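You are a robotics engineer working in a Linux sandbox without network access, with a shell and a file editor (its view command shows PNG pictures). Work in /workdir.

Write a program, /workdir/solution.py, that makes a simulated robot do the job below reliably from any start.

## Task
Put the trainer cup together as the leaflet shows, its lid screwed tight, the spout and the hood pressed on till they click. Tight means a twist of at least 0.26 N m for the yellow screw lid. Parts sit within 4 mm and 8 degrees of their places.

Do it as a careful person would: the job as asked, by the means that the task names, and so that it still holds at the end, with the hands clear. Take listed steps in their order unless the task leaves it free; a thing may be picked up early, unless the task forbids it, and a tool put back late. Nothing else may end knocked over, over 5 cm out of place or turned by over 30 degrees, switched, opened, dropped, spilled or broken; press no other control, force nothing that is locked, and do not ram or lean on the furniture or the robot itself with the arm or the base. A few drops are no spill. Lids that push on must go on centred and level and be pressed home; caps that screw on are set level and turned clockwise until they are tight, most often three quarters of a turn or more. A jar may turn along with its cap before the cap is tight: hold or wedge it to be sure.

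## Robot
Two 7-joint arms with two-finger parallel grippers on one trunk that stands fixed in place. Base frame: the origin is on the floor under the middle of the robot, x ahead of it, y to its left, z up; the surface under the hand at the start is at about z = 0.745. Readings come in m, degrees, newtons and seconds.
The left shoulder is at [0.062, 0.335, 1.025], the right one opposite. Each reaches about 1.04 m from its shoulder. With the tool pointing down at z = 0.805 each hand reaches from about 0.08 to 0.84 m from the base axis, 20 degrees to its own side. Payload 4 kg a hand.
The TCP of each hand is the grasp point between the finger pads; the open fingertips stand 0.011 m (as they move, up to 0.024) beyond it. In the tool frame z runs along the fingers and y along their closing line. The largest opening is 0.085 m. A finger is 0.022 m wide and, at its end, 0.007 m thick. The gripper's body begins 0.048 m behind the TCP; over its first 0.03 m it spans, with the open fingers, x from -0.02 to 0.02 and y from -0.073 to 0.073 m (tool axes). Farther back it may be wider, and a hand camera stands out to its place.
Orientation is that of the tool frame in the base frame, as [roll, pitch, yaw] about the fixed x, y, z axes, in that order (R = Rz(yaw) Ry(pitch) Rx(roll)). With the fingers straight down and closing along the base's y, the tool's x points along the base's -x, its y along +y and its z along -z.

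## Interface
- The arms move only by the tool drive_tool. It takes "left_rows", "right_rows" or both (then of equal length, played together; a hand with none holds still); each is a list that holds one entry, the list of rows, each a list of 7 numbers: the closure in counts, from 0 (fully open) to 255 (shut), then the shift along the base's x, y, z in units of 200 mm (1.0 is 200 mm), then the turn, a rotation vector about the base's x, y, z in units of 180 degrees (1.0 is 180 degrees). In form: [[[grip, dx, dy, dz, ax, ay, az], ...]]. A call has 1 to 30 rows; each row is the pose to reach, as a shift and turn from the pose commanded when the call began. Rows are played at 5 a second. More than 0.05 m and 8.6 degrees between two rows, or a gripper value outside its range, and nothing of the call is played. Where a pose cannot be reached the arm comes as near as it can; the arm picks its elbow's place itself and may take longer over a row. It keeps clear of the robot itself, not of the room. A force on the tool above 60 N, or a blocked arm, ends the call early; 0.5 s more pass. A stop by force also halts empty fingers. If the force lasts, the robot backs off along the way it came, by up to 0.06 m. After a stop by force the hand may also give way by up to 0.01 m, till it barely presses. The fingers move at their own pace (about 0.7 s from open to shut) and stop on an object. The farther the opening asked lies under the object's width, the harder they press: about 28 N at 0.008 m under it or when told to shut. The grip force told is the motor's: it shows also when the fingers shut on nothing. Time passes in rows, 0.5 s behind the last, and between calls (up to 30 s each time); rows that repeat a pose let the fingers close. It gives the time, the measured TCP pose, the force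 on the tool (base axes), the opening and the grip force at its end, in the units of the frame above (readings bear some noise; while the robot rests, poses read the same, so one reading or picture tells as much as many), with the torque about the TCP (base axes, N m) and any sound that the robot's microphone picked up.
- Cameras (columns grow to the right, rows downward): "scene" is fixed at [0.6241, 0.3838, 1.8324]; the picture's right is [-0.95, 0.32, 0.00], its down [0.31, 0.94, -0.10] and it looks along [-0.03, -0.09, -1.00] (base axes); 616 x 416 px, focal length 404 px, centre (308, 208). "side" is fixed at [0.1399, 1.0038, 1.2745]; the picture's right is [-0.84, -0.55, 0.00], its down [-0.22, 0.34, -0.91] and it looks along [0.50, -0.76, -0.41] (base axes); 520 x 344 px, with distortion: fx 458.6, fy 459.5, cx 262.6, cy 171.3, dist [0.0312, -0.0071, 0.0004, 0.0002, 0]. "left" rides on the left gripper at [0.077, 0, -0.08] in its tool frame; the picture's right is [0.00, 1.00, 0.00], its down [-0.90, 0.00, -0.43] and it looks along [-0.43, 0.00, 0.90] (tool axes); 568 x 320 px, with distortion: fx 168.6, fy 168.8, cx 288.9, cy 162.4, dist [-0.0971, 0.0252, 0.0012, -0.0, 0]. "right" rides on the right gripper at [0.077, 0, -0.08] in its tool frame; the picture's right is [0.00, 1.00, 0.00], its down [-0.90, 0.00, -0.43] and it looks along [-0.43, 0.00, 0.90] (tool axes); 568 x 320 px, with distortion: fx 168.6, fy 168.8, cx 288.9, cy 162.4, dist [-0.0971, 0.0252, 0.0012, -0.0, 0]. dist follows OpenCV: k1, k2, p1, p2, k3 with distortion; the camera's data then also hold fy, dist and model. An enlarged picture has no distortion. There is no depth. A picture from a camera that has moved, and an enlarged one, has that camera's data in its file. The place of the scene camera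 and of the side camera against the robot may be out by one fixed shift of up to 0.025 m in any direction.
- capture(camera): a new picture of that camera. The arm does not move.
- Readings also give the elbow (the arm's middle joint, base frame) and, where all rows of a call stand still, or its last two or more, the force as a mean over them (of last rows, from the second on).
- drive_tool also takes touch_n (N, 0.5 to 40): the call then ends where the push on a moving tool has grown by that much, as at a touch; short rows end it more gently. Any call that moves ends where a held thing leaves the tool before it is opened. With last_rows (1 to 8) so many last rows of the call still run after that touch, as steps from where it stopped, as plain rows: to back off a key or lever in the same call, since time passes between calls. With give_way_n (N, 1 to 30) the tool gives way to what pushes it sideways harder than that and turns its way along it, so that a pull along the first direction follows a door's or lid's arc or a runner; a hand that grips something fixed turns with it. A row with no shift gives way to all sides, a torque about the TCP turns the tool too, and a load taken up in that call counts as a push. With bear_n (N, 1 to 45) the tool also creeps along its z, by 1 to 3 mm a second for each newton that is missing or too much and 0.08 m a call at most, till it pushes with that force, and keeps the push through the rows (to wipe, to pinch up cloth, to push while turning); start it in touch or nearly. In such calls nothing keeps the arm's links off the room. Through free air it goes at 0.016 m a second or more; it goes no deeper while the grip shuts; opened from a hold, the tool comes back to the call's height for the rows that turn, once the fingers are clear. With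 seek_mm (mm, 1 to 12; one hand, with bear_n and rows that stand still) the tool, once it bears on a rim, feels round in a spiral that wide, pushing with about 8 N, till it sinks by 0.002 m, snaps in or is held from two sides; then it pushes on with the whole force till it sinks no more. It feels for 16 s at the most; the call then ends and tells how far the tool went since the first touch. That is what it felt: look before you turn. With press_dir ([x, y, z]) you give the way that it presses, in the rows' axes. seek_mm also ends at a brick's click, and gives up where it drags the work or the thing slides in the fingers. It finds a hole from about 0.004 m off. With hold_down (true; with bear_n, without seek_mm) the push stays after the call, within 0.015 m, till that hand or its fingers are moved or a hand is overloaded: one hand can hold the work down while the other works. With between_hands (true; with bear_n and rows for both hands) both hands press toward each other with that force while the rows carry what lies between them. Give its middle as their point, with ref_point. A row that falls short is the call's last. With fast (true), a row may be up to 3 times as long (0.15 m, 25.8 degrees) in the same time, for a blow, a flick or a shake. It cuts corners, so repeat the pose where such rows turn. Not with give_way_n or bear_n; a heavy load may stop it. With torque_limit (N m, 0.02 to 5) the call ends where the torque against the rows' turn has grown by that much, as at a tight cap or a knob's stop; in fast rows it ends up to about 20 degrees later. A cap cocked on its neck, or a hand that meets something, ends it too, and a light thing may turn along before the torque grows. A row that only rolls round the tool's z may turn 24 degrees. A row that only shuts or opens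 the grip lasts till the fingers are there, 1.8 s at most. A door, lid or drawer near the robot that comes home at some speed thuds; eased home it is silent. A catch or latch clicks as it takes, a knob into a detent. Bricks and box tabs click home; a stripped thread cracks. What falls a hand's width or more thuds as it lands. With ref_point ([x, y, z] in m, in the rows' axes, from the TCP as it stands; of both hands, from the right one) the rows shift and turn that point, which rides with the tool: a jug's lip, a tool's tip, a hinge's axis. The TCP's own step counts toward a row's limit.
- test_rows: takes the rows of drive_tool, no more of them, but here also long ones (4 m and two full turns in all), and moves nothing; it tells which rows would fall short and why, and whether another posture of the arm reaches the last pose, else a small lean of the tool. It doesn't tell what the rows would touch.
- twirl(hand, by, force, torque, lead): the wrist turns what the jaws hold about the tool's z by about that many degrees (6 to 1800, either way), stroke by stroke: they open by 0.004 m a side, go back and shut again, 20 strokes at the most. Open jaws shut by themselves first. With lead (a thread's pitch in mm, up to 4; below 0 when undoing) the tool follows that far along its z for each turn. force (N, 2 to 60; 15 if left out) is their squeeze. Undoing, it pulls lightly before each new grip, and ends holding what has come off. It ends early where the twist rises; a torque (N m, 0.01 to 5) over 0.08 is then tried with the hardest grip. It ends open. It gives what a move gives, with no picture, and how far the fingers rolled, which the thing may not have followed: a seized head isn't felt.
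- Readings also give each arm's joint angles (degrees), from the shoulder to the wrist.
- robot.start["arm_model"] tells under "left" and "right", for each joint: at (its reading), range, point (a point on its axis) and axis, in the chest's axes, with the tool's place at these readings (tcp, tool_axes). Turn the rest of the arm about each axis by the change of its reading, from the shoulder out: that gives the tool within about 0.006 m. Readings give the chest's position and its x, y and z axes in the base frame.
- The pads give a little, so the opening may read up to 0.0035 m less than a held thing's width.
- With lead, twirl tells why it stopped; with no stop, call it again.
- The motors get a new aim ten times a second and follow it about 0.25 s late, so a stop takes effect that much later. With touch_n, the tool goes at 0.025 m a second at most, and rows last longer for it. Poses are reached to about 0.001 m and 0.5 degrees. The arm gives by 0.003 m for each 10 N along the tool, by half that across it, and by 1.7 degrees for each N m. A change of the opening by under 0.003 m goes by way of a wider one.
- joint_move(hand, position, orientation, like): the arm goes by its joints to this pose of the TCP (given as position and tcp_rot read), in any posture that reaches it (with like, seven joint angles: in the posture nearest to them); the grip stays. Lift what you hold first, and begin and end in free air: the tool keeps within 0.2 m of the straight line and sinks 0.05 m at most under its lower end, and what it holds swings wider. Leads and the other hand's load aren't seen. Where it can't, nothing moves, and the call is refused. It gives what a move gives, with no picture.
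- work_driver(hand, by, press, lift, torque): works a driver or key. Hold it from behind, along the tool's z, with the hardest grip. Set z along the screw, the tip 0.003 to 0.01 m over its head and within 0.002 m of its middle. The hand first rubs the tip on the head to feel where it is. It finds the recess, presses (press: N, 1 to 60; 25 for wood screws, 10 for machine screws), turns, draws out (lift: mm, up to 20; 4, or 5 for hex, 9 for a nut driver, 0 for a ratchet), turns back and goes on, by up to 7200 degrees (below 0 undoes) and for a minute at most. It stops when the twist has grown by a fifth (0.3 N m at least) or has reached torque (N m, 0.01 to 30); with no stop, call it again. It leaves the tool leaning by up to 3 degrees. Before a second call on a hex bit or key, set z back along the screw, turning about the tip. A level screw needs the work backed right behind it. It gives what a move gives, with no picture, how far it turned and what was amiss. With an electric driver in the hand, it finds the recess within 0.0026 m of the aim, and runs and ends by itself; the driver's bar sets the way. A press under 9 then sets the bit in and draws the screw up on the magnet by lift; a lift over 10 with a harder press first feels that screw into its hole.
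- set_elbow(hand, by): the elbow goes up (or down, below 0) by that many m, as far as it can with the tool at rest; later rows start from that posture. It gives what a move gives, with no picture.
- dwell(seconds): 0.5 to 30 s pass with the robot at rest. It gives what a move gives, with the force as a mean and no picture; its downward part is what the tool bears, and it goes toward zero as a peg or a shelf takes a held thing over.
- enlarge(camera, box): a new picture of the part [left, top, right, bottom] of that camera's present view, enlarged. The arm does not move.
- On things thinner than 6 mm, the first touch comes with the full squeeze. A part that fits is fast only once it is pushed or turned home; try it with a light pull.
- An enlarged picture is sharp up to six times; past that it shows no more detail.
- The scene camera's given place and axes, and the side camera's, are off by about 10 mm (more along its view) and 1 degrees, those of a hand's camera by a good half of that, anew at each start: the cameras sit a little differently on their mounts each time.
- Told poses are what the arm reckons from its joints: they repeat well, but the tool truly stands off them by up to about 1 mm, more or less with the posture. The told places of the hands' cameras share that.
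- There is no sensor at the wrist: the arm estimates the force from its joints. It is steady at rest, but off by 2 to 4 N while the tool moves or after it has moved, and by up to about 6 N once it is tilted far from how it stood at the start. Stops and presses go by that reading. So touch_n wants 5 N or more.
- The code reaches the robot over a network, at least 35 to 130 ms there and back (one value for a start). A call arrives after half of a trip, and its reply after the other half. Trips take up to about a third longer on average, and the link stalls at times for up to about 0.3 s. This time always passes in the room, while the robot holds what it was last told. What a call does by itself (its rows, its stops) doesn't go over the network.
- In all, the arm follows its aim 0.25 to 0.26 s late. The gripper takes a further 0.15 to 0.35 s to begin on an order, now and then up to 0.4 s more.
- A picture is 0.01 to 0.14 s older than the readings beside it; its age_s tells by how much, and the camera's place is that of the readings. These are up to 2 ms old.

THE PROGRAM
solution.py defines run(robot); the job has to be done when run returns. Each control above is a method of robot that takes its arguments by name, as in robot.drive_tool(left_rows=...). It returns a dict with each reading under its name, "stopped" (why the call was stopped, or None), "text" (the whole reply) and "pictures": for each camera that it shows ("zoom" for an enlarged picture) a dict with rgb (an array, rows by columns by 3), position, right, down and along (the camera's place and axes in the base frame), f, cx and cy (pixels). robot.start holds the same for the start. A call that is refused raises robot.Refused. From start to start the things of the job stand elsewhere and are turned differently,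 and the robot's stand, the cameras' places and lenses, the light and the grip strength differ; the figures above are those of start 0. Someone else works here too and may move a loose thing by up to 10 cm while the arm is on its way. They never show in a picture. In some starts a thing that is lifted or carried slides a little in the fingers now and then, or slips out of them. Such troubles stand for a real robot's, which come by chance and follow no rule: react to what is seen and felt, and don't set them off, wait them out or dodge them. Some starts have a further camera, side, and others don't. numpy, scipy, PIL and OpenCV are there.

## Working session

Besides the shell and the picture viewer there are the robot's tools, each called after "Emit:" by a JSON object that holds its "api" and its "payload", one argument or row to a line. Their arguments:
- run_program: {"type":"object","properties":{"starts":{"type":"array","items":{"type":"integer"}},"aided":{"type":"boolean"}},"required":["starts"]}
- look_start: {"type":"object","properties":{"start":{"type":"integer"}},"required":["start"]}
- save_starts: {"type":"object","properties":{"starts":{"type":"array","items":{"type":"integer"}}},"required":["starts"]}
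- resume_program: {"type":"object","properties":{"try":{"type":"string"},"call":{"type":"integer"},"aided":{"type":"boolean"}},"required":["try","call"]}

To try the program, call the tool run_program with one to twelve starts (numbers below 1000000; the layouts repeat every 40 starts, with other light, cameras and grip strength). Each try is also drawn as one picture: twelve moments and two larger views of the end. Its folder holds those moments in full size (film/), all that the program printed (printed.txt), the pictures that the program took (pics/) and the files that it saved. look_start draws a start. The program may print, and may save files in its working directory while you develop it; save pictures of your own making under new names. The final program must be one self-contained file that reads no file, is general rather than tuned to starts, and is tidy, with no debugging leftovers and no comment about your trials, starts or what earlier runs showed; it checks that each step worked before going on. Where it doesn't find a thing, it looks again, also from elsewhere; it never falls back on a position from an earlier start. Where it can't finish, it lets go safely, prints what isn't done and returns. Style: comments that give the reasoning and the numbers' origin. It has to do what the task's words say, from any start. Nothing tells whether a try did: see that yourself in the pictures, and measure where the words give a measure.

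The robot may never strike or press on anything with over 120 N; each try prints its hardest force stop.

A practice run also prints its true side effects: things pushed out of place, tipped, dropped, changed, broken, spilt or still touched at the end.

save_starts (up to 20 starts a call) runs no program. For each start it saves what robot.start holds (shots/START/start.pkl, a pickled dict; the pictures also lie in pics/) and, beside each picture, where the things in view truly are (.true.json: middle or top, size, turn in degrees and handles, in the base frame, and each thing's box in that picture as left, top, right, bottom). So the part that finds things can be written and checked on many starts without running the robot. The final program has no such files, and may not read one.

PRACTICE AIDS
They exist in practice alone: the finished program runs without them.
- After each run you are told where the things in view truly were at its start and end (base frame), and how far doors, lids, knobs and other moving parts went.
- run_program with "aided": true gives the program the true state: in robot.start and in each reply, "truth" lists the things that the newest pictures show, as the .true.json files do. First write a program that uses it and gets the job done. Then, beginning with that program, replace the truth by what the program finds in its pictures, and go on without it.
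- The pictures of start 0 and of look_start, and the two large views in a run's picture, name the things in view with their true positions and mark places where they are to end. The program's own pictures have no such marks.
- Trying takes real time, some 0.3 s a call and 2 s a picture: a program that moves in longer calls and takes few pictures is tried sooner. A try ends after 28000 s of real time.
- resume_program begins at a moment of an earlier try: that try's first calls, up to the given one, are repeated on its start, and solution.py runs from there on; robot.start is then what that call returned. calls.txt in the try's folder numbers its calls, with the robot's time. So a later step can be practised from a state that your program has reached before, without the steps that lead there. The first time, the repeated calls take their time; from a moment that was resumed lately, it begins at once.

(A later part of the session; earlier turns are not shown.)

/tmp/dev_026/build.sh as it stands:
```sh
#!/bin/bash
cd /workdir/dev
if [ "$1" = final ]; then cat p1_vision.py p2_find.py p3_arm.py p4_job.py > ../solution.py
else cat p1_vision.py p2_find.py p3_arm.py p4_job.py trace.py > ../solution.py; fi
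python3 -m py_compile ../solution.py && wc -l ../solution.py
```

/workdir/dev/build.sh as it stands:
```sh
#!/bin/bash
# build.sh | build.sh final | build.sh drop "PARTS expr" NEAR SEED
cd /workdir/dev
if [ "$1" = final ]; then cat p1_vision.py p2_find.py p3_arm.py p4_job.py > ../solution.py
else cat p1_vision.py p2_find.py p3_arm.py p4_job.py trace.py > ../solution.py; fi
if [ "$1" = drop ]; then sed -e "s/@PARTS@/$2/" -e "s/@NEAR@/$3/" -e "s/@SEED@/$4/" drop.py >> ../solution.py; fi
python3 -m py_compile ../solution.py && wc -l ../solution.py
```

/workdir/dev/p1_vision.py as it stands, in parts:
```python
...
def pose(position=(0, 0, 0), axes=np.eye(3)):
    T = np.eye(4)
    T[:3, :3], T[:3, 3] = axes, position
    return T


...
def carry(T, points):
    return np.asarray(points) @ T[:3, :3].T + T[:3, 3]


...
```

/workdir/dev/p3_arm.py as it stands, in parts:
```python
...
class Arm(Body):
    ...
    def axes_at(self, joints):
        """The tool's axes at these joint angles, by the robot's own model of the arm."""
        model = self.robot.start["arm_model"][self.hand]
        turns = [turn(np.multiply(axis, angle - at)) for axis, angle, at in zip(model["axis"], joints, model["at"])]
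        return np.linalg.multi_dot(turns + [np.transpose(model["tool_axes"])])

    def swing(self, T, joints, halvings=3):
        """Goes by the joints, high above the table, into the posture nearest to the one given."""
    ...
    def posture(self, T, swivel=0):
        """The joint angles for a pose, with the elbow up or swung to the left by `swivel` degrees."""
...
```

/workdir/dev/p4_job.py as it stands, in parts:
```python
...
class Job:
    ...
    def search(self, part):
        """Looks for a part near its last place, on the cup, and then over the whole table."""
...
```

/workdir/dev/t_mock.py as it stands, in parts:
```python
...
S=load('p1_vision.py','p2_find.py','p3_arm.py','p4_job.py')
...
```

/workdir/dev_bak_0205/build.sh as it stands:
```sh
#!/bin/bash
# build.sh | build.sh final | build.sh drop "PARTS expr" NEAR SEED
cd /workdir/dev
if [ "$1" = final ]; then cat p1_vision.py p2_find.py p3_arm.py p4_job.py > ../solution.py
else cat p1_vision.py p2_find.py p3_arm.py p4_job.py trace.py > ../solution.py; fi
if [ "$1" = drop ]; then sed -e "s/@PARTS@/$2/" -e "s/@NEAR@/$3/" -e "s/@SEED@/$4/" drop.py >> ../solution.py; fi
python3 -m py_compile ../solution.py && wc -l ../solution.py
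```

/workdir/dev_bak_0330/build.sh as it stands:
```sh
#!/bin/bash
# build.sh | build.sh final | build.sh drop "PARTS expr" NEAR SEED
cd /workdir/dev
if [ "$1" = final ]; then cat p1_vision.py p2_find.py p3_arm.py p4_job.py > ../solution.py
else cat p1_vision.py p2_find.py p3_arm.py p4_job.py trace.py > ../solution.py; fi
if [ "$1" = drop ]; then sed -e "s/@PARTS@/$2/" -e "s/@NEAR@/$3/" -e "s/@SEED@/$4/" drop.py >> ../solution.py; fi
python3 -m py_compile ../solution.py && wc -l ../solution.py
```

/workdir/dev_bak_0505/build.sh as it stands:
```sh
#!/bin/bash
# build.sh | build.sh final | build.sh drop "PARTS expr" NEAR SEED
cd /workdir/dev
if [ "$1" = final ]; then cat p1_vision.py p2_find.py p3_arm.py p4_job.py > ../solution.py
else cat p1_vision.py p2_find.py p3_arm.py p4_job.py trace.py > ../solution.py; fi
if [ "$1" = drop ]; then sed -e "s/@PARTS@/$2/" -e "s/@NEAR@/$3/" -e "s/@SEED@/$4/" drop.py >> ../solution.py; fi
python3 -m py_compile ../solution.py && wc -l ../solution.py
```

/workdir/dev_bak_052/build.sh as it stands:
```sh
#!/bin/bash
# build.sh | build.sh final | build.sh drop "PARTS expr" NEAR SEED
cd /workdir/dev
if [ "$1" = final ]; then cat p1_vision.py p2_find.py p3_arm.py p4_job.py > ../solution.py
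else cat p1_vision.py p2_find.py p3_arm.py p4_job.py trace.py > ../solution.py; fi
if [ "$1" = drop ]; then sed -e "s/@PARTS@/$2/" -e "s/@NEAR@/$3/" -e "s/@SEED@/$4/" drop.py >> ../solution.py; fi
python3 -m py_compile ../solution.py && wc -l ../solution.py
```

```bash
cd /workdir && dev/build.sh final; for d in runs/053_*; do [ $d = runs/053_start201 ] && continue; grep -A22 "> set_down" $d/trace.txt | grep -E "set_down|TEST|< glide|swoop|! |drive l [12][0-9] " | sed -e 's/  */ /g' -e 's/\[ /[/g' | cut -c1-175 | sed "s|^|${d#runs/053_start} |"; done | head -90
```

```text
1908 ../solution.py
199  286.5 #165 > set_down straw
199  286.5 #166 TEST 12 turn 7 every row is in reach
199  291.7 #167 . drive l 14 [339.7 442.1 794.8] o10.4 g22 F [-0.3 0.6 -0.8] q [-23 26 -3 138 17 12 -37] el [23. 41. 140.] 
199  291.7 #167 < glide True
199  307.6 #177 . drive l 13 [414. 457.8 1044.3] o85.0 g0 F [0.2 0.5 0.1] q [-28 8 -3 98 -8 71 73] el [11. 36. 144.] 
199  318.6 #180 . drive l 13 [346.2 231.2 974.5] o85.0 g0 F [0.4 -0.6 0. ] q [-1 0 -22 122 3 51 -23] el [6. 34. 145.] 
199  321.6 #182 . drive l 12 [466.2 450.5 974. ] o85.0 g0 F [-0.2 -0.6 0. ] q [-22 15 -5 104 -2 54 19] el [16. 38. 143.] 
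199  324.6 #184 . drive l 12 [346.5 670.7 974.4] o85.0 g0 F [-0.4 1.1 0.3] q [-52 19 4 98 -9 59 60] el [14. 44. 142.] 
199  327.4 #186 . drive l 11 [264.3 480.7 974. ] o85.0 g0 F [1. 0.6 -1. ] q [-45 -7 -1 128 -7 53 48] el [2. 30. 144.] 
199  360.2 #199 > set_down straw
199  360.2 #200 TEST 7 turn 21 every row is in reach
199  362.9 #201 ! glide Trouble('the left hand was stopped in row 1 (left hand): the held thing left the tool; the commanded pose is now the measured one')
199  362.9 #201 ! set_down Trouble('the left hand was stopped in row 1 (left hand): the held thing left the tool; the commanded pose is now the measured one')
199  362.9 #201 ! turn_over Trouble('the left hand was stopped in row 1 (left hand): the held thing left the tool; the commanded pose is now the measured one')
199  362.9 #201 ! stand_up Trouble('the left hand was stopped in row 1 (left hand): the held thing left the tool; the commanded pose is now the measured one')
199  362.9 #201 ! join Trouble('the left hand was stopped in row 1 (left hand): the held thing left the tool; the commanded pose is now the measured one')
199  376.1 #205 . drive l 10 [362. 239.8 1044.1] o0.0 g18 F [0.8 0.3 0.2] q [7 -3 -11 110 2 65 -19] el [4. 34. 145.] 
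199  487.0 #257 > set_down straw
199  487.0 #258 TEST 16 turn 94 every row is in reach
199  493.4 #259 . drive l 18 [316.6 551. 858.1] o10.1 g23 F [1.4 2.3 0.8] q [-72 50 5 103 -41 82 164] el [15. 64. 129.] 
199  493.4 #259 < glide True
199  512.2 #266 . drive l 10 [383.3 547.5 1044.6] o85.3 g0 F [0.3 0.7 0.4] q [-28 6 9 101 -4 66 24] el [10. 36. 144.] 
199  515.5 #269 . drive l 13 [339. 500.5 1045. ] o85.3 g0 F [0.7 -0.1 -0.3] q [-32 2 7 105 -8 72 87] el [7. 34. 144.] 
199  526.4 #272 . drive l 11 [321. 313.5 974.6] o85.3 g0 F [-0.2 -0.2 -0.4] q [-39 -8 -37 127 -6 52 6] el [1. 30. 144.] 
199  529.4 #274 . drive l 12 [441.7 533.9 974.8] o85.3 g0 F [0. -0.1 -0.3] q [-50 18 -25 101 5 55 24] el [14. 43. 142.] 
199  532.4 #276 . drive l 12 [320.7 753.7 974.8] o85.3 g0 F [-0.6 -0.4 -1.8] q [-76 28 -20 86 3 64 57] el [10. 52. 140.] 
199  535.0 #278 . drive l 10 [265.5 563.8 974.8] o85.3 g0 F [-0.9 0.7 0.3] q [-77 3 -23 118 -6 54 58] el [6. 35. 144.] 
202  319.3 #174 > set_down straw
202  319.3 #175 TEST 16 turn 87 every row is in reach
202  325.8 #176 . drive l 17 [351.3 412.1 860.9] o10.1 g38 F [-0.9 0.6 1.2] q [45 32 24 137 54 39 -154] el [22. 18. 138.] 
202  325.8 #176 < glide True
202  345.0 #186 . drive l 13 [366.9 389. 1043.5] o85.1 g0 F [1.2 0.3 -0.7] q [-14 -1 4 109 -8 69 66] el [5. 33. 144.] 
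202  355.2 #189 . drive l 11 [358.7 264.8 974. ] o85.1 g0 F [1. 1.2 1. ] q [1 0 -13 122 3 51 -15] el [6. 34. 145.] 
202  358.2 #191 . drive l 12 [479. 485. 974.] o85.1 g0 F [1.3 0.9 0.5] q [-22 18 1 100 -4 55 25] el [18. 38. 143.] 
202  361.2 #193 . drive l 12 [359. 705.2 973.5] o85.1 g0 F [1.1 0.2 -0.4] q [-53 23 4 91 -10 61 61] el [16. 47. 141.] 
202  364.1 #195 . drive l 11 [264.5 514.7 973.7] o85.1 g0 F [1.3 -0.1 -0.5] q [-48 -3 2 125 -7 53 53] el [4. 32. 144.] 
202  395.4 #208 > set_down straw
202  395.4 #209 TEST 16 turn 96 every row is in reach
202  402.1 #210 . drive l 17 [379.3 551.1 858.6] o10.1 g38 F [1.9 -0.5 0.6] q [-60 57 2 83 -35 94 157] el [23. 64. 125.] 
202  402.1 #210 < glide True
202  424.9 #220 . drive l 13 [394.2 498.8 1044.6] o85.1 g0 F [0.5 0.3 1.3] q [-32 8 2 98 -8 72 81] el [11. 37. 144.] 
202  435.7 #223 . drive l 11 [375.7 311.7 974. ] o85.1 g0 F [1.6 0.7 1.4] q [-8 1 -11 121 1 50 -4] el [6. 34. 145.] 
202  439.5 #225 . drive l 12 [495.8 531.6 975.3] o85.1 g0 F [1.2 0. 0.3] q [-27 22 0 94 -5 58 30] el [20. 41. 142.] 
202  442.5 #227 . drive l 12 [375.5 751.1 975.1] o85.1 g0 F [-0.1 0.2 0.5] q [-55 29 4 81 -10 66 62] el [17. 50. 139.] 
202  445.3 #229 . drive l 11 [264. 561.2 975.1] o85.1 g0 F [0.8 -0.1 0.7] q [-53 2 2 120 -8 54 61] el [6. 34. 144.] 
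203  272.1 #158 > set_down straw
203  272.1 #159 TEST 17 turn 96 every row is in reach
203  280.6 #160 . drive l 26 [332.5 488.9 852.8] o10.0 g23 F [1.9 -0.6 2.3] q [-138 97 -68 138 45 18 70] el [-26. 60. 98.] 
203  280.6 #160 < glide True
203  303.1 #170 . drive l 13 [364.8 445.2 1044.7] o85.2 g0 F [1. 0.8 0.4] q [-26 1 3 106 -8 70 76] el [7. 34. 144.] 
203  314.1 #173 . drive l 11 [348.9 260.4 974.6] o85.2 g0 F [1.5 1.1 1.4] q [-5 -1 -20 122 3 51 -17] el [5. 34. 145.] 
203  317.0 #175 . drive l 12 [468.6 480.5 974.7] o85.2 g0 F [0.5 0.7 -0.3] q [-26 16 -4 102 -2 54 23] el [16. 39. 143.] 
203  320.0 #177 . drive l 12 [348.7 700.1 974.4] o85.2 g0 F [0.5 0.1 1.3] q [-57 22 0 93 -8 60 60] el [14. 47. 142.] 
203  322.8 #179 . drive l 11 [265.6 510.3 974.5] o85.2 g0 F [2.6 1.7 1.1] q [-52 -4 -3 125 -8 53 53] el [4. 31. 144.] 
205  185.0 #91 > set_down handle ring
205  185.0 #92 TEST 20 turn 39 every row is in reach
205  192.6 #93 . drive l 25 [409.4 443.7 802.6] o8.4 g32 F [0.2 0.5 -3.3] q [36 57 23 111 40 54 -153] el [35. 12. 125.] 
205  192.6 #93 < glide True
205  214.0 #103 . drive l 13 [366.3 414.9 1043.8] o84.9 g0 F [0.7 1.1 -0.5] q [-17 0 6 108 -8 70 70] el [6. 34. 145.] 
205  219.3 #106 . drive l 11 [349.5 228.8 974. ] o84.9 g0 F [0.5 0.9 -1.5] q [4 0 -18 121 4 51 -24] el [6. 34. 145.] 
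205  222.4 #108 . drive l 12 [469.9 448.5 974. ] o84.9 g0 F [-1. 0.2 -0.7] q [-19 15 -1 104 -2 54 19] el [16. 37. 143.] 
205  225.4 #110 . drive l 12 [349.6 668.6 974. ] o84.9 g0 F [0.4 -0.3 -1.3] q [-49 19 6 98 -10 59 60] el [15. 44. 142.] 
205  228.3 #112 . drive l 11 [265.6 478.6 973.5] o84.9 g0 F [0.3 0.7 -1.2] q [-41 -7 2 128 -6 53 46] el [2. 30. 144.] 
206  204.2 #107 > set_down fruit basket
206  204.2 #108 TEST 18 turn 103 every row is in reach
206  212.2 #109 . drive l 19 [442.7 551. 805.9] o27.9 g0 F [-1.8 0.3 0.8] q [27 69 46 92 12 60 -124] el [41. 16. 117.] stopped in row 19 (left hand): the held thing left the tool;
206  212.2 #109 ! glide Trouble('the left hand was stopped in row 19 (left hand): the held thing left the tool; the commanded pose is now the measured one')
206  212.2 #109 ! set_down Trouble('the left hand was stopped in row 19 (left hand): the held thing left the tool; the commanded pose is now the measured one')
206  212.2 #109 ! turn_over Trouble('the left hand was stopped in row 19 (left hand): the held thing left the tool; the commanded pose is now the measured one')
206  212.2 #109 ! stand_up Trouble('the left hand was stopped in row 19 (left hand): the held thing left the tool; the commanded pose is now the measured one')
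206  212.2 #109 ! join Trouble('the left hand was stopped in row 19 (left hand): the held thing left the tool; the commanded pose is now the measured one')
206  269.5 #142 > set_down fruit basket
206  269.5 #143 TEST 15 turn 86 every row is in reach
206  275.5 #144 . drive l 16 [440.9 580.8 810.8] o38.0 g28 F [-0.7 0.6 -0.4] q [6 51 22 98 31 54 -133] el [39. 30. 129.] 
206  275.5 #144 < glide True
206  293.3 #151 . drive l 11 [492.1 604.4 1043.7] o85.2 g0 F [0.7 0.8 -0.6] q [-31 23 6 79 -6 71 22] el [20. 42. 141.] 
206  296.8 #154 . drive l 13 [448.9 556.7 1043.2] o85.2 g0 F [1.4 0.4 -0.8] q [-41 19 -7 84 -6 75 81] el [16. 42. 142.] 
206  300.9 #157 . drive l 11 [433.1 369.7 973.4] o85.2 g0 F [0.5 -0.1 -1. ] q [8 8 18 113 -5 52 12] el [12. 33. 144.] 
206  304.0 #159 . drive l 12 [552.5 589.7 973.3] o85.2 g0 F [0.4 1. -0.5] q [-19 32 20 78 -17 66 41] el [27. 41. 138.] 
206  307.1 #161 . drive l 12 [433. 809.5 973.1] o85.2 g0 F [0. 0.4 -0.1] q [-46 41 20 62 -21 76 66] el [25. 54. 134.] 
206  310.0 #163 . drive l 11 [303.5 619.2 973.4] o85.2 g0 F [1.4 0. 0.1] q [-39 11 20 110 -13 56 65] el [12. 39. 144.] 
208  102.7 #54 > set_down cup
208  102.7 #55 TEST 23 turn 86 every row is in reach
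208  112.1 #56 < glide True
208  138.4 #63 . drive l 12 [521.6 659.1 1044.1] o85.1 g0 F [-0.4 0.7 -0.4] q [-34 31 6 66 -6 77 24] el [24. 45. 139.] 
208  141.8 #66 . drive l 13 [479. 611.4 1044. ] o85.1 g0 F [0.6 0.7 -0.1] q [-44 27 -9 73 -4 79 82] el [19. 46. 140.] 
208  145.9 #69 . drive l 11 [462.5 430.5 974.3] o85.1 g0 F [-1.4 0.4 0.6] q [-6 14 11 106 -6 54 20] el [16. 35. 143.] 
208  149.0 #71 . drive l 12 [582.4 650.9 974.3] o85.1 g0 F [-0.1 0.5 -1.1] q [-28 40 12 63 -13 72 40] el [30. 46. 135.] 
208  152.1 #73 . drive l 12 [462.5 870.3 974.1] o85.1 g0 F [1.1 -0.7 0.9] q [-53 53 11 38 -15 86 60] el [26. 60. 128.] 
208  155.1 #75 . drive l 11 [332.3 680.6 974.3] o85.1 g0 F [0.2 0.8 0.2] q [-47 19 13 98 -12 60 65] el [15. 44. 142.] 
```

```bash
cd /workdir && grep -E "FORCED|! |> turn_over|> set_down|TEST|< glide|swoop|locate.*\] *$|REFUSED|> adjust|> pick" runs/053_start201/trace.txt | grep -v -E "! +(join|pick|offer|place_cup|recover) " | sed -e 's/  */ /g' -e 's/\[ /[/g' | cut -c1-150 | grep -v "locate.* 0\.[0-3]" | head -130
```

```text
 25.8 #14 > pick cup
 77.1 #34 > adjust cup 65.0 -150
 88.6 #40 > pick handle ring
 107.4 #50 FORCED DROP handle ring [279.3 211.1 890.2]
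 156.5 #76 > pick cup
 167.2 #84 > set_down cup
 167.2 #85 TEST 18 turn 10 every row is in reach
 174.6 #86 < glide True
 215.5 #109 > turn_over handle ring [-56. -12. 13.] b90 t135
 215.5 #109 > swoop [221. 382. 854.] b89 t45 [219. 319. 790.] b89 t45
 271.1 #139 > turn_over handle ring [56. 12. 13.] b-90 t135
 271.1 #139 > swoop [328. 229. 853.] b-91 t45 [328. 293. 790.] b-91 t45
 327.2 #169 > turn_over handle ring [56. 12. 13.] b-90 t135
 327.2 #169 > swoop [333. 230. 853.] b-90 t45 [332. 294. 789.] b-90 t45
 382.6 #199 > turn_over handle ring [56. 12. 13.] b90 t135
 382.6 #199 > swoop [337. 230. 853.] b91 t45 [335. 294. 790.] b91 t45
 443.0 #229 > turn_over handle ring [56. 12. 13.] b-90 t135
 443.0 #229 > swoop [342. 232. 853.] b-87 t45 [339. 295. 790.] b-87 t45
 497.4 #259 > turn_over handle ring [56. 12. 13.] b90 t135
 497.4 #259 > swoop [347. 233. 853.] b94 t45 [342. 297. 790.] b94 t45
 527.9 #272 ! stand_up Trouble('the handle ring could not be stood up')
 559.9 #292 > turn_over handle ring [56. 12. 13.] b-90 t135
 559.9 #292 > swoop [351. 234. 853.] b-85 t45 [345. 297. 790.] b-85 t45
 615.1 #322 > turn_over handle ring [56. 12. 13.] b-90 t135
 615.1 #322 > swoop [355. 235. 853.] b-84 t45 [348. 298. 790.] b-84 t45
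 668.2 #352 > pick cup
 679.2 #361 > set_down cup
 679.2 #362 TEST 10 turn 2 every row is in reach
 684.2 #363 < glide True
 722.6 #386 > turn_over handle ring [56. -12. 13.] b90 t135
 722.6 #386 > swoop [380. 444. 853.] b93 t45 [384. 381. 790.] b93 t45
 775.6 #416 > turn_over handle ring [56. -12. 13.] b90 t135
 775.6 #416 > swoop [386. 443. 853.] b92 t45 [388. 379. 790.] b92 t45
 828.3 #446 > turn_over handle ring [56. -12. 13.] b-90 t135
 828.3 #446 > swoop [392. 441. 853.] b-90 t45 [392. 378. 790.] b-90 t45
 887.4 #476 > turn_over handle ring [-56. 12. 13.] b90 t135
 887.4 #476 > swoop [280. 292. 853.] b89 t45 [282. 356. 789.] b89 t45
 917.2 #489 ! stand_up Trouble('the handle ring could not be stood up')
 949.2 #509 > turn_over handle ring [56. -12. 13.] b90 t135
 949.2 #509 > swoop [395. 439. 854.] b87 t45 [392. 375. 790.] b87 t45
1002.5 #539 > turn_over handle ring [56. -12. 13.] b90 t135
1002.5 #539 > swoop [400. 437. 854.] b85 t45 [395. 374. 790.] b85 t45
1054.8 #569 > turn_over handle ring [-56. 12. 13.] b90 t135
1054.8 #569 > swoop [407. 435. 854.] b-96 t45 [400. 372. 790.] b-96 t45
1114.2 #599 > turn_over handle ring [-56. 12. 13.] b-90 t135
1114.2 #599 > swoop [411. 433. 854.] b82 t45 [403. 371. 790.] b82 t45
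1166.4 #629 > turn_over handle ring [-56. 15. 10.] b90 t135
1166.4 #629 > swoop [416. 435. 857.] b-99 t45 [406. 372. 793.] b-99 t45
1225.7 #659 > turn_over handle ring [-56. 15. 10.] b-90 t135
1225.7 #659 > swoop [422. 431. 856.] b79 t45 [410. 369. 793.] b79 t45
1241.4 #668 > set_down handle ring
1241.4 #669 TEST 19 turn 115 every row is in reach
1248.5 #670 < glide True
1293.2 #693 > turn_over handle ring [56. 15. 34.] b-90 t60
1293.2 #693 > swoop [530. 317. 871.] b62 t6 [526. 309. 781.] b62 t6
1308.8 #702 > set_down handle ring
1308.8 #703 TEST 13 turn 68 every row is in reach
1314.3 #704 < glide True
1328.7 #710 ! stand_up Trouble('the handle ring could not be stood up')
1360.6 #730 > pick cup
1403.1 #750 > adjust cup np.float64(-26.704602510460255) np.float64(33.40920502092051)
1414.6 #756 > pick handle ring
1440.0 #778 > pick fruit basket
1455.3 #788 FORCED DROP fruit basket [296.1 225.3 941.1]
1500.0 #814 > turn_over fruit basket [5. 9. 39.] b-120 t45
1500.0 #814 > swoop [329. 280. 884.] b-112 t7 [328. 268. 795.] b-112 t7
1519.9 #824 > set_down fruit basket
1519.9 #825 TEST 15 turn 40 every row is in reach
1526.9 #826 < glide True
1549.4 #838 locate fruit basket 0.82 [351.9 450.7 745.2] lean 1 err[1.7 0.6 -0.3] tilt 0.5/0 [0.35, 0.45, 0.777]
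1563.3 #846 locate fruit basket 0.82 [352. 450.8 746.1] lean 0 err[1.8 0.7 0.6] tilt 0.4/0 [0.35, 0.45, 0.777]
1570.6 #849 > pick fruit basket
```

View /workdir/runs/053_start201/film.png

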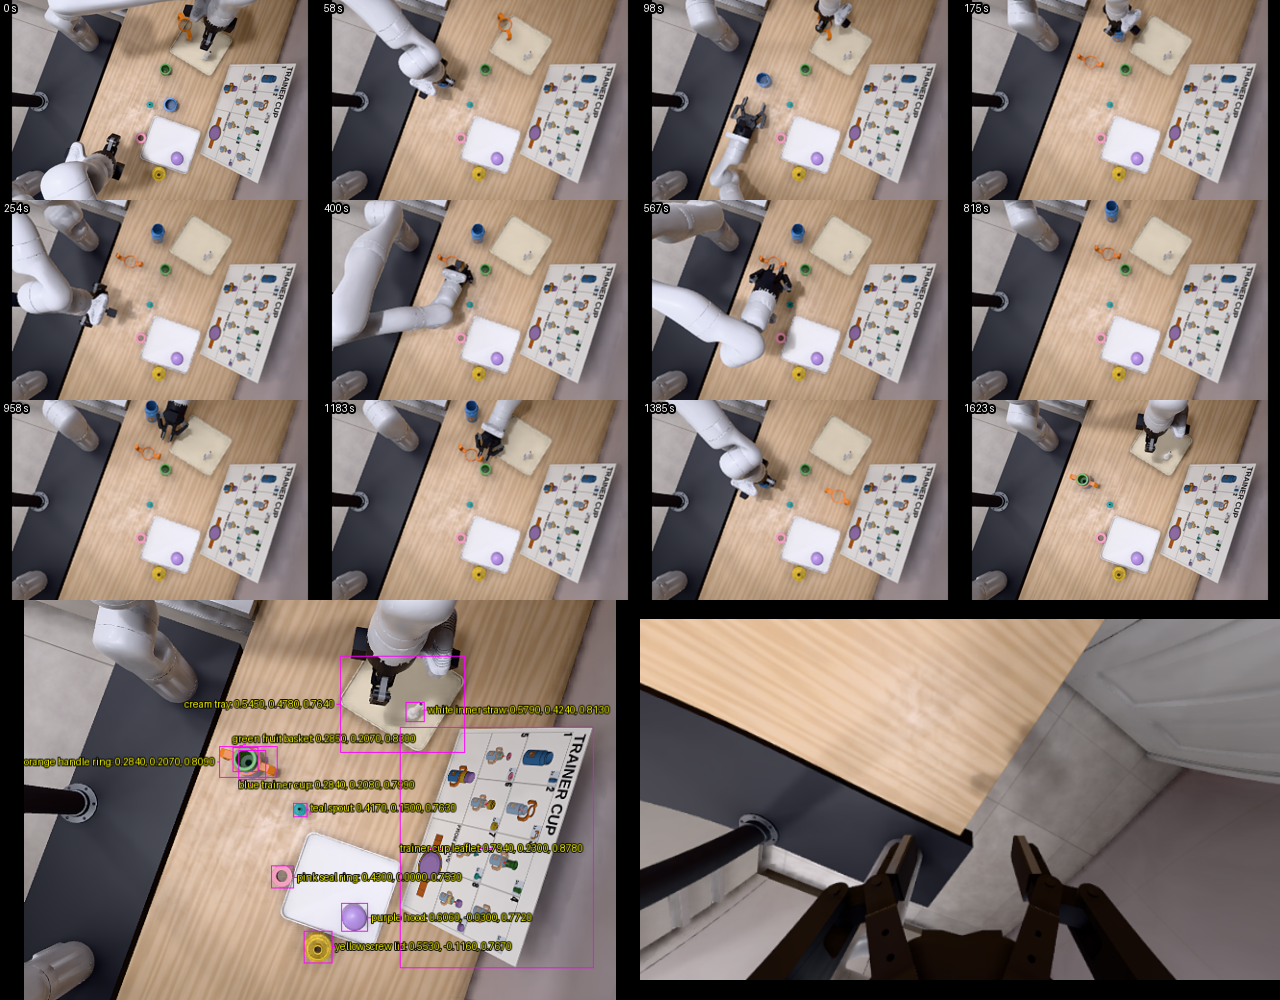

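```bash
cd /workdir && grep -A12 "> turn_over handle" runs/053_start201/trace.txt | grep -E "FIT|handle ring \[.*err|touch_n|drive l 2 " | sed -e 's/  */ /g' -e 's/\[ /[/g' | cut -c1-150 | grep -v "drive l 2 .*o2[12]" | head -70; echo; grep -B16 -A16 "> set_down" runs/053_start203/trace.txt | sed -e 's/  */ /g' -e 's/\[ /[/g' | cut -c1-170; grep -n "RING = \|RING=" -A8 dev/p*.py | head -30
```

```text
 225.3 #114 FIT 15 ri0.85
 225.3 #114 handle ring [274.7 306.7 802.7] lean 179.8 err[0.7 1.8 1.6] tilt 179.8/180 yaw -3.1/178.0 
 229.9 #116 . drive l 14 {'touch_n': 6} [218.5 322. 789.8] o21.2 g0 F [0.1 0.4 -2.6] q [94 -57 137 141 15 31 -56] el [10. 68. 126.] 
 231.3 #117 . drive l 2 [218.5 322. 789.8] o14.4 g24 F [-0.3 0.2 -2. ] q [94 -57 137 141 15 31 -56] el [10. 68. 126.] 
 281.1 #144 FIT 16 ri0.95
 281.1 #144 handle ring [271.4 304.1 802.5] lean 179.7 err[0.4 -0.8 1.3] tilt 179.7/180 yaw -1.5/179.0 
 285.9 #146 . drive l 15 {'touch_n': 6} [326.9 290.1 790. ] o21.2 g0 F [-2. -0.8 -3.9] q [71 52 38 123 8 42 46] el [17. 2. 128.] 
 287.3 #147 . drive l 2 [326.9 290.1 790. ] o14.4 g24 F [-1.9 -0.7 -2.5] q [71 52 38 123 8 42 46] el [17. 2. 128.] 
 337.1 #174 FIT 17 ri0.93
 341.8 #176 . drive l 14 {'touch_n': 6} [330.1 292.2 789.3] o21.2 g0 F [-0.2 1.3 -0.9] q [70 52 38 122 8 42 46] el [18. 2. 128.] 
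 343.2 #177 . drive l 2 [330.2 292.2 789.3] o14.4 g23 F [-1.2 0.8 0. ] q [70 52 38 122 8 42 46] el [18. 2. 128.] 
 394.8 #204 FIT 18 ri0.91
 399.6 #206 . drive l 15 {'touch_n': 6} [333.7 292.6 787.9] o21.2 g0 F [-0.6 -1.1 -2.2] q [70 54 40 121 5 43 -131] el [18. 1. 127.] 
 401.0 #207 . drive l 2 [333.7 292.6 787.9] o14.4 g24 F [-0.6 0. -2.2] q [70 54 40 121 5 43 -131] el [18. 1. 127.] 
 452.8 #234 FIT 19 ri0.96
 452.8 #234 handle ring [281. 303.4 802.5] lean 180.0 err[1. -0.6 1.3] tilt 180.0/180 yaw 2.3/-177.0 
 457.4 #236 . drive l 14 {'touch_n': 6} [337.1 293.3 789.5] o21.2 g0 F [-1.6 0.9 -1.3] q [68 53 38 120 8 45 46] el [19. 2. 128.] 
 458.6 #237 . drive l 2 [337.1 293.3 789.4] o14.4 g24 F [-0.8 1.2 -0.7] q [68 53 38 120 8 45 46] el [19. 2. 128.] 
 509.1 #264 FIT 20 ri0.94
 513.8 #266 . drive l 15 {'touch_n': 6} [340.1 294.6 789. ] o21.6 g0 F [1.2 -0.4 -3.2] q [68 54 40 119 5 46 -132] el [20. 2. 127.] 
 515.2 #267 . drive l 2 [340.1 294.6 788.9] o14.4 g23 F [0.5 0.4 -3. ] q [68 54 40 119 5 46 -132] el [20. 2. 127.] 
 569.5 #297 FIT 21 ri0.96
 574.3 #299 . drive l 15 {'touch_n': 6} [343.1 295.1 789.8] o21.6 g0 F [0.2 -3.2 -2.3] q [65 53 37 118 8 46 46] el [21. 3. 128.] 
 575.7 #300 . drive l 2 [343.1 295.1 789.7] o14.4 g24 F [1.6 -1.6 -2.3] q [65 53 37 118 8 46 46] el [21. 3. 128.] 
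 624.2 #327 FIT 22 ri0.94
 624.2 #327 handle ring [290.2 303.1 802.4] lean 179.9 err[0.2 -1. 1.3] tilt 179.9/180 yaw 5.1/-174.0 
 628.7 #329 . drive l 14 {'touch_n': 6} [347.1 295.8 789.5] o21.2 g0 F [0.4 -0.7 -3.4] q [64 52 36 117 8 47 46] el [21. 3. 128.] 
 630.1 #330 . drive l 2 [347.1 295.8 789.6] o0.0 g17 F [0.8 -1.1 -2.5] q [64 52 36 117 8 47 46] el [21. 3. 128.] 
 631.5 #331 . drive l 2 [347.1 295.8 789.6] o20.8 g0 F [0.7 -0.4 -2.7] q [64 52 36 117 8 47 46] el [21. 3. 128.] 
 731.4 #391 FIT 25 ri0.84
 731.4 #391 handle ring [328.2 367.3 802.5] lean 179.8 err[1.3 2.3 1.3] tilt 179.8/180 yaw 5.4/-176.0 
 736.2 #393 . drive l 15 {'touch_n': 6} [382. 385.2 790.7] o22.0 g0 F [-0.8 0.6 -2.3] q [-67 55 -36 114 -12 44 -48] el [19. 65. 127.] 
 737.6 #394 . drive l 2 [382.1 385.2 790.7] o14.4 g24 F [-1.8 -0.8 -3.1] q [-67 55 -36 114 -12 44 -48] el [19. 65. 127.] 
 783.8 #421 FIT 26 ri0.83
 788.4 #423 . drive l 14 {'touch_n': 6} [386. 383.3 789.9] o21.6 g0 F [1.2 1.2 -1.4] q [-65 55 -35 112 -12 46 -47] el [20. 64. 127.] 
 789.8 #424 . drive l 2 [386. 383.3 789.9] o14.4 g25 F [1.7 2.2 0.3] q [-65 55 -35 112 -12 46 -47] el [20. 64. 127.] 
 839.8 #451 FIT 27 ri0.83
 839.8 #451 handle ring [334.6 365. 802.4] lean 179.8 err[0.6 0.1 1.3] tilt 179.8/180 yaw 0.2/-180.0 
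 844.3 #453 . drive l 14 {'touch_n': 6} [390. 378.7 788.9] o21.6 g0 F [0.8 0.1 -1.8] q [-64 57 -38 110 -8 48 129] el [21. 65. 126.] 
 845.9 #454 . drive l 2 [390. 378.8 788.9] o14.4 g24 F [-0.2 0.9 -1.9] q [-64 57 -38 110 -8 48 129] el [21. 65. 126.] 
 898.8 #481 FIT 28 ri0.91
 898.8 #481 handle ring [337.9 366.5 802.5] lean 179.7 err[0.9 0.6 1.4] tilt 179.7/180 yaw -1.4/179.0 
 903.3 #483 . drive l 14 {'touch_n': 6} [280. 354.4 788.5] o21.6 g0 F [0.5 0.1 -3.3] q [-106 -57 -130 135 -4 27 -116] el [15. -1. 125.] 
 905.1 #484 . drive l 2 [280. 354.4 788.5] o14.4 g24 F [1.5 1.5 -3.7] q [-106 -57 -130 135 -4 27 -116] el [15. -1. 125.] 
 957.9 #514 FIT 29 ri0.80
 962.4 #516 . drive l 14 {'touch_n': 6} [390.1 379.3 790.2] o21.6 g0 F [1.7 2.1 -1.6] q [-61 55 -34 109 -10 50 -46] el [22. 64. 127.] 
 963.8 #517 . drive l 2 [390.1 379.4 790.2] o14.4 g24 F [2.4 1.8 -1.8] q [-61 55 -34 109 -10 49 -46] el [22. 64. 127.] 
1010.7 #544 FIT 30 ri0.80
1010.7 #544 handle ring [337.9 368.5 802.5] lean 179.7 err[1. 2.7 1.3] tilt 179.7/180 yaw -2.8/176.0 
1015.3 #546 . drive l 14 {'touch_n': 6} [394.6 378.1 790.4] o21.2 g0 F [1.3 -0.1 -2.1] q [-60 56 -34 108 -11 51 -46] el [23. 63. 127.] 
1016.5 #547 . drive l 2 [394.6 378.1 790.4] o14.4 g24 F [1. 0.4 -2.2] q [-60 56 -34 108 -11 51 -46] el [23. 63. 127.] 
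1066.4 #574 FIT 31 ri0.83
1066.4 #574 handle ring [341.5 365.8 802.6] lean 179.8 err[0.6 -0.1 1.4] tilt 179.8/180 yaw 173.7/174.0 
1071.0 #576 . drive l 14 {'touch_n': 6} [397.3 373.1 789.3] o21.2 g0 F [1.2 -0.6 -2.3] q [-59 57 -36 106 -7 52 132] el [23. 63. 126.] 
1072.4 #577 . drive l 2 [397.3 373.1 789.2] o14.4 g24 F [1.5 -0.2 -1.6] q [-59 57 -36 106 -7 52 132] el [23. 63. 126.] 
1122.3 #604 FIT 32 ri0.81
1122.3 #604 handle ring [344.8 368. 802.5] lean 179.7 err[0.9 2.1 1.3] tilt 179.7/180 yaw 174.1/173.0 
1126.9 #606 . drive l 14 {'touch_n': 6} [401.1 375. 790.6] o21.6 g0 F [-0.2 -0.8 -1.6] q [-57 56 -33 106 -11 53 -45] el [24. 63. 126.] 
1128.3 #607 . drive l 2 [401.2 375. 790.6] o14.4 g24 F [0.7 -0.1 -2.6] q [-57 56 -33 106 -11 53 -45] el [24. 63. 126.] 
1178.0 #634 FIT 33 ri0.85
1178.0 #634 handle ring [347.8 365.7 802.6] lean 179.8 err[0.9 -0.2 1.4] tilt 179.8/180 yaw 171.4/171.0 
1182.8 #636 . drive l 15 {'touch_n': 6} [404.9 373.1 791.5] o21.2 g0 F [-2. 0.6 -1.7] q [-57 57 -36 104 -6 55 132] el [24. 63. 126.] 
1184.2 #637 . drive l 2 [405. 373.1 791.5] o14.4 g24 F [-2. 0. -2.] q [-57 57 -36 104 -6 55 132] el [24. 63. 126.] 
1234.2 #664 FIT 34 ri0.78
1234.2 #664 handle ring [351.7 367.3 802.6] lean 179.8 err[1.7 2.3 1.4] tilt 179.8/180 yaw 170.9/169.0 
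1239.0 #666 . drive l 15 {'touch_n': 6} [409. 373.2 792.8] o21.2 g0 F [0.6 0.5 -2.5] q [-54 56 -32 103 -10 56 -45] el [26. 62. 126.] 
1240.4 #667 . drive l 2 [409.1 373.3 792.7] o8.8 g23 F [0.7 0.2 -2.8] q [-54 56 -32 103 -10 56 -45] el [26. 62. 126.] 
1241.4 #668 . drive l 2 [408.6 373.3 813.4] o8.8 g24 F [1.2 1.7 -3.3] q [-55 53 -32 103 -11 58 -46] el [25. 61. 128.] 
1301.9 #698 FIT 35 ri0.84
1301.9 #698 handle ring [564.8 261.6 754.5] lean 65.8 err[1.6 1.5 2. ] tilt 65.8/66 yaw 152.5/152.0 

 258.9 #149 > plan_side_grip straw
 258.9 #149 < plan_side_grip [4. 20. 83.] b-100 t75
 258.9 #149 > turn_over straw [4. 20. 83.] b-100 t75
 258.9 #149 > swoop [468. 309. 861.] b2 t19 [438. 307. 776.] b2 t19
 260.1 #150 . drive l 3 [479.8 400. 1060.6] o24.4 g0 F [0.9 2. -0.4] q [-10 16 -1 85 0 79 -1] el [17. 36. 143.] 
 260.9 #151 . drive l 1 [479.7 400. 1060.2] o24.4 g0 F [0.4 1.6 -0.9] q [-10 16 -1 85 0 79 -1] el [17. 36. 143.] 
 262.6 #152 . joint l 0 [467.5 308.2 1040. ] o24.8 g0 F [3.7 1.2 -1. ] q [1 29 -1 73 -1 98 -4] el [26. 33. 139.] 
 264.9 #153 . drive l 9 [467.2 309.3 860.3] o24.4 g0 F [1.3 1.9 1.9] q [1 39 -1 90 -1 70 -3] el [33. 33. 135.] 
 264.9 #154 FIT 26 st0.92
 264.9 #154 straw [353. 304. 761.8] lean 94.3 err[1.2 -0. 2. ] tilt 94.3/95 
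 265.9 #155 . drive l 2 [456.6 309.3 833.3] o24.4 g0 F [1. 0.5 2.5] q [1 41 -1 93 -1 65 -3] el [34. 33. 134.] 
 269.3 #156 . drive l 14 {'touch_n': 6} [437.6 308.6 776.6] o24.4 g0 F [1.1 1.6 -0.2] q [1 45 -1 99 -1 55 -3] el [36. 33. 132.] 
 270.6 #157 . drive l 2 [437.6 308.5 776.7] o10.0 g23 F [1. 1.8 0.4] q [1 45 -1 99 -1 55 -3] el [36. 33. 132.] 
 270.6 #157 > take straw
 270.6 #157 > draw_out straw
 272.1 #158 . drive l 5 [437.6 308.7 827. ] o10.0 g24 F [2.7 1.5 0.4] q [1 40 -1 98 -1 62 -4] el [33. 33. 135.] 
 272.1 #158 > set_down straw
 272.1 #158 > spots straw
 272.1 #158 > glide straw [333. 487. 828.] b-20 t75
 272.1 #159 TEST 17 turn 96 every row is in reach
 280.6 #160 . drive l 26 [332.5 488.9 852.8] o10.0 g23 F [1.9 -0.6 2.3] q [-138 97 -68 138 45 18 70] el [-26. 60. 98.] 
 280.6 #160 < glide True
 282.8 #161 . drive l 8 {'touch_n': 6} [332.4 488.6 830.3] o10.0 g24 F [1.6 4.3 2.1] q [-139 100 -65 136 47 18 72] el [-26. 60. 96.] stopped in row 8 (left hand): the for
 284.1 #162 . drive l 2 [332.3 488.6 830.3] o25.6 g0 F [2.1 4. 1.5] q [-139 100 -65 136 47 18 72] el [-26. 60. 96.] 
 285.5 #163 . drive l 4 [286.9 505.3 843.7] o25.2 g0 F [3.6 1.2 2. ] q [-149 101 -71 134 41 33 76] el [-30. 54. 95.] 
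 285.5 #163 > withdraw
 286.6 #164 . drive l 3 [286.9 504.6 863.5] o25.2 g0 F [-0.5 1. 3.6] q [-148 98 -74 135 38 32 75] el [-30. 54. 97.] 
 288.0 #165 . drive l 4 [286.9 504.7 1040.1] o25.2 g0 F [0.6 1.1 1.6] q [-148 81 -104 134 16 38 61] el [-30. 54. 110.] 
 297.1 #166 . joint l 0 [479.8 399.7 1039.8] o25.2 g0 F [1. 1.6 1.3] q [-11 17 -1 88 0 76 0] el [18. 36. 143.] 
 297.1 #166 > search straw
 297.1 #166 > park_right
 299.9 #167 . drive l 8 [408.5 492.6 1044.7] o85.2 g0 F [2.1 1.6 1. ] q [-22 5 4 102 -2 65 12] el [10. 35. 144.] 
 303.1 #170 . drive l 13 [364.8 445.2 1044.7] o85.2 g0 F [1. 0.8 0.4] q [-26 1 3 106 -8 70 76] el [7. 34. 144.] 
dev/p1_vision.py:169:RING = Part("handle ring", [(.32, .13), (.38, .4), (.45, .75), (.47, 3), (1.3, 3), (1.3, .8), (.8, .25)],
dev/p1_vision.py-170-            [circles((30, 48.5), (30, 56.3)),
dev/p1_vision.py-171-             *handles((29, 48.6), (29, 56), (48.4, 56), (44, 48.6)),
dev/p1_vision.py-172-             *handles((48.4, 56), (44, 48.6), (52.5, 40.5), (60, 44.4)),
dev/p1_vision.py-173-             *handles((52.5, 40.5), (60, 44.4), (60, 8.5), (52.5, 9.5)),
dev/p1_vision.py-174-             *handles((60, 8.5), (52.5, 9.5), (46, 4.6), (46, 0), (54, 0))],
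dev/p1_vision.py-175-            (60, 46), 36.3, [circles((25.2, 48.5)), circles((25.2, 56.3))])
dev/p1_vision.py-176-BASKET = Part("fruit basket", [(-.06, .25), (-.7, .4), (-1.8, 1), (-1.8, 3), (-.06, 3)],
dev/p1_vision.py-177-              [circles((17.5, 0), (19, 1.5), (19, 54.3)), circles((24, 54.3), (24, 62.3), (23.3, 63))],
```

```bash
cd /workdir && for d in runs/053_*; do grep -E "\. (drive|joint) l" $d/trace.txt | python3 -c "
import sys,re
out=[]
for l in sys.stdin:
    m=re.search(r'el \[([^\]]*)\]',l); e=[float(x) for x in m.group(1).split()]
    if e[2]<118 or e[0]<-8: out.append((l.split()[1],[int(v) for v in e]))
print('$d'[-3:],out[:14])"; done
```

```text
199 [('#155', [-9, 35, 142])]
200 []
201 [('#670', [30, 2, 117]), ('#671', [30, 1, 115]), ('#672', [30, 1, 115]), ('#673', [28, 0, 117]), ('#704', [26, -1, 116]), ('#705', [26, -2, 114]), ('#706', [26, -2, 114]), ('#707', [25, -2, 116]), ('#708', [24, -2, 117])]
202 []
203 [('#160', [-26, 60, 98]), ('#161', [-26, 60, 96]), ('#162', [-26, 60, 96]), ('#163', [-30, 54, 95]), ('#164', [-30, 54, 97]), ('#165', [-30, 54, 110])]
204 []
205 []
206 [('#109', [41, 16, 117])]
207 []
208 [('#56', [39, 7, 95]), ('#57', [38, 7, 92]), ('#58', [38, 7, 92]), ('#59', [37, 4, 100])]
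209 []
210 [('#230', [35, 5, 114]), ('#231', [35, 5, 112]), ('#232', [36, 5, 112]), ('#233', [35, 4, 112]), ('#234', [35, 4, 113])]
```

```bash
cd /workdir && cat > dev/t_elbow.py <<'E'
exec(open('/workdir/dev/t_mock.py').read().split('job.left.swing(*S.READY)')[0])
import re
L=job.left
num=lambda s:[float(x) for x in s.split()]
for d in sorted(glob.glob('/workdir/runs/053_*')):
    lines=open(d+'/trace.txt').read().split('\n')
    for i,l in enumerate(lines):
        m=re.search(r'> glide (.*) \[([^\]]*)\] b(-?\d+) t(\d+)',l)
        if not m: continue
        prev=[x for x in lines[:i] if '. drive l' in x][-1]
        nx=[x for x in lines[i:i+6] if '. drive l' in x]; nx=[x for x in nx if 'touch' not in x][-1]
        q0=num(re.search(r'q \[([^\]]*)\]',prev).group(1)); q=num(re.search(r'q \[([^\]]*)\]',nx).group(1)); el=num(re.search(r'el \[([^\]]*)\]',nx).group(1))
        A=L.axes_at(q); T=S.pose(np.array(num(re.search(r'\[([^\]]*)\]',nx).group(1)))/1000,A)
        print(d[-3:],m.group(1)[:6],'b',m.group(3),'t',m.group(4),'from',np.int_(q0[3:]),'to',np.int_(q),'el',np.int_(el),'| sw0',np.int_(L.posture(T,0)[3:]),'wrist',np.int_(100*S.carry(T,-S.WRIST*S.UP)))
E
cd dev && python3 t_elbow.py
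```

```text
199 straw b 40 t 5 from [130  10  28 -64] to [-20  30   0 138  18   6 -38] el [ 26  41 139] | sw0 [140  27   4 -48] wrist [ 31  42 108]
199 straw b -120 t 5 from [137  46  26 120] to [114 -27 131 137  46  26 120] el [ 15  49 140] | sw0 [136  -5  18 169] wrist [ 30  43 113]
199 straw b -60 t 60 from [116   2  43  68] to [-72  53   5 102 -42  81 166] el [ 16  65 127] | sw0 [103 -39  77 164] wrist [17 78 98]
201 cup b -20 t 0 from [134   5  36  -4] to [-22  18   2 127  -2  35  45] el [ 18  38 143] | sw0 [127   0  34  42] wrist [ 34  45 116]
201 cup b 20 t 0 from [125  -2  39   3] to [-36  18   7 128  -4  34  26] el [ 16  41 142] | sw0 [128   0  34  20] wrist [ 29  53 116]
201 handle b 60 t 69 from [103 -11  58 -46] to [  54   72   24   84   53   60 -144] el [ 30   1 115] | sw0 [  83   71   75 -153] wrist [46 -1 88]
201 handle b 80 t 60 from [ 99  -8  44 -55] to [  61   73   42   81   14   63 -124] el [ 26  -2 114] | sw0 [  80   50   78 -150] wrist [49 -1 93]
201 fruit  b -100 t 45 from [135 -11  23 117] to [-52  53  -9 100 -19  68 158] el [ 26  60 128] | sw0 [ 99 -24  70 164] wrist [39 68 99]
202 straw b 80 t 45 from [107   4  64 -41] to [  45   32   24  137   54   39 -154] el [ 22  18 138] | sw0 [ 135   59   50 -163] wrist [ 31  19 108]
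202 straw b -80 t 60 from [138   7  11  94] to [-60  59   2  83 -34  92 158] el [ 24  65 124] | sw0 [ 83 -33  90 156] wrist [33 81 99]
203 straw b -20 t 75 from [98 -1 62 -4] to [-139  100  -65  136   47   18   72] el [-26  60  96] | sw0 [ 139  -77   66 -154] wrist [ 4 58 91]
205 handle b 100 t 60 from [ 115   18   55 -147] to [  36   61   23  110   39   52 -155] el [ 36  12 123] | sw0 [ 109   53   65 -170] wrist [45 18 93]
206 fruit  b 120 t 60 from [ 132 -105   11  -41] to [  27   69   46   92   12   60 -124] el [ 41  16 117] | sw0 [  90   48   78 -155] wrist [58 31 95]
206 fruit  b 120 t 45 from [ 77 -11  70 -50] to [   6   54   22   98   31   51 -134] el [ 40  30 127] | sw0 [  98   47   60 -149] wrist [ 54  39 100]
208 cup b 60 t 75 from [ 50 -12  74 -55] to [  41  103   69  140   -5  -43 -102] el [38  7 92] | sw0 [138 -48 -91 -19] wrist [30 37 90]
208 handle b 120 t 60 from [119 -18  26 -81] to [  32   67   39  101   14   57 -134] el [ 39  13 118] | sw0 [  99   44   72 -164] wrist [52 26 93]
209 fruit  b -40 t 45 from [140  -6   8  87] to [168 -61 148  89  43  87   0] el [ 42  39 123] | sw0 [89 20 76 17] wrist [ 58  24 100]
210 straw b -40 t 10 from [136  15  32  12] to [ -3  34  -1 124  14  30  28] el [ 30  35 137] | sw0 [124  12  29  27] wrist [ 41  33 108]
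210 straw b 120 t 75 from [137 -53  27 -61] to [  45   76   47   85    8   83 -130] el [ 36   5 112] | sw0 [  83   37   96 -162] wrist [56 14 91]
```

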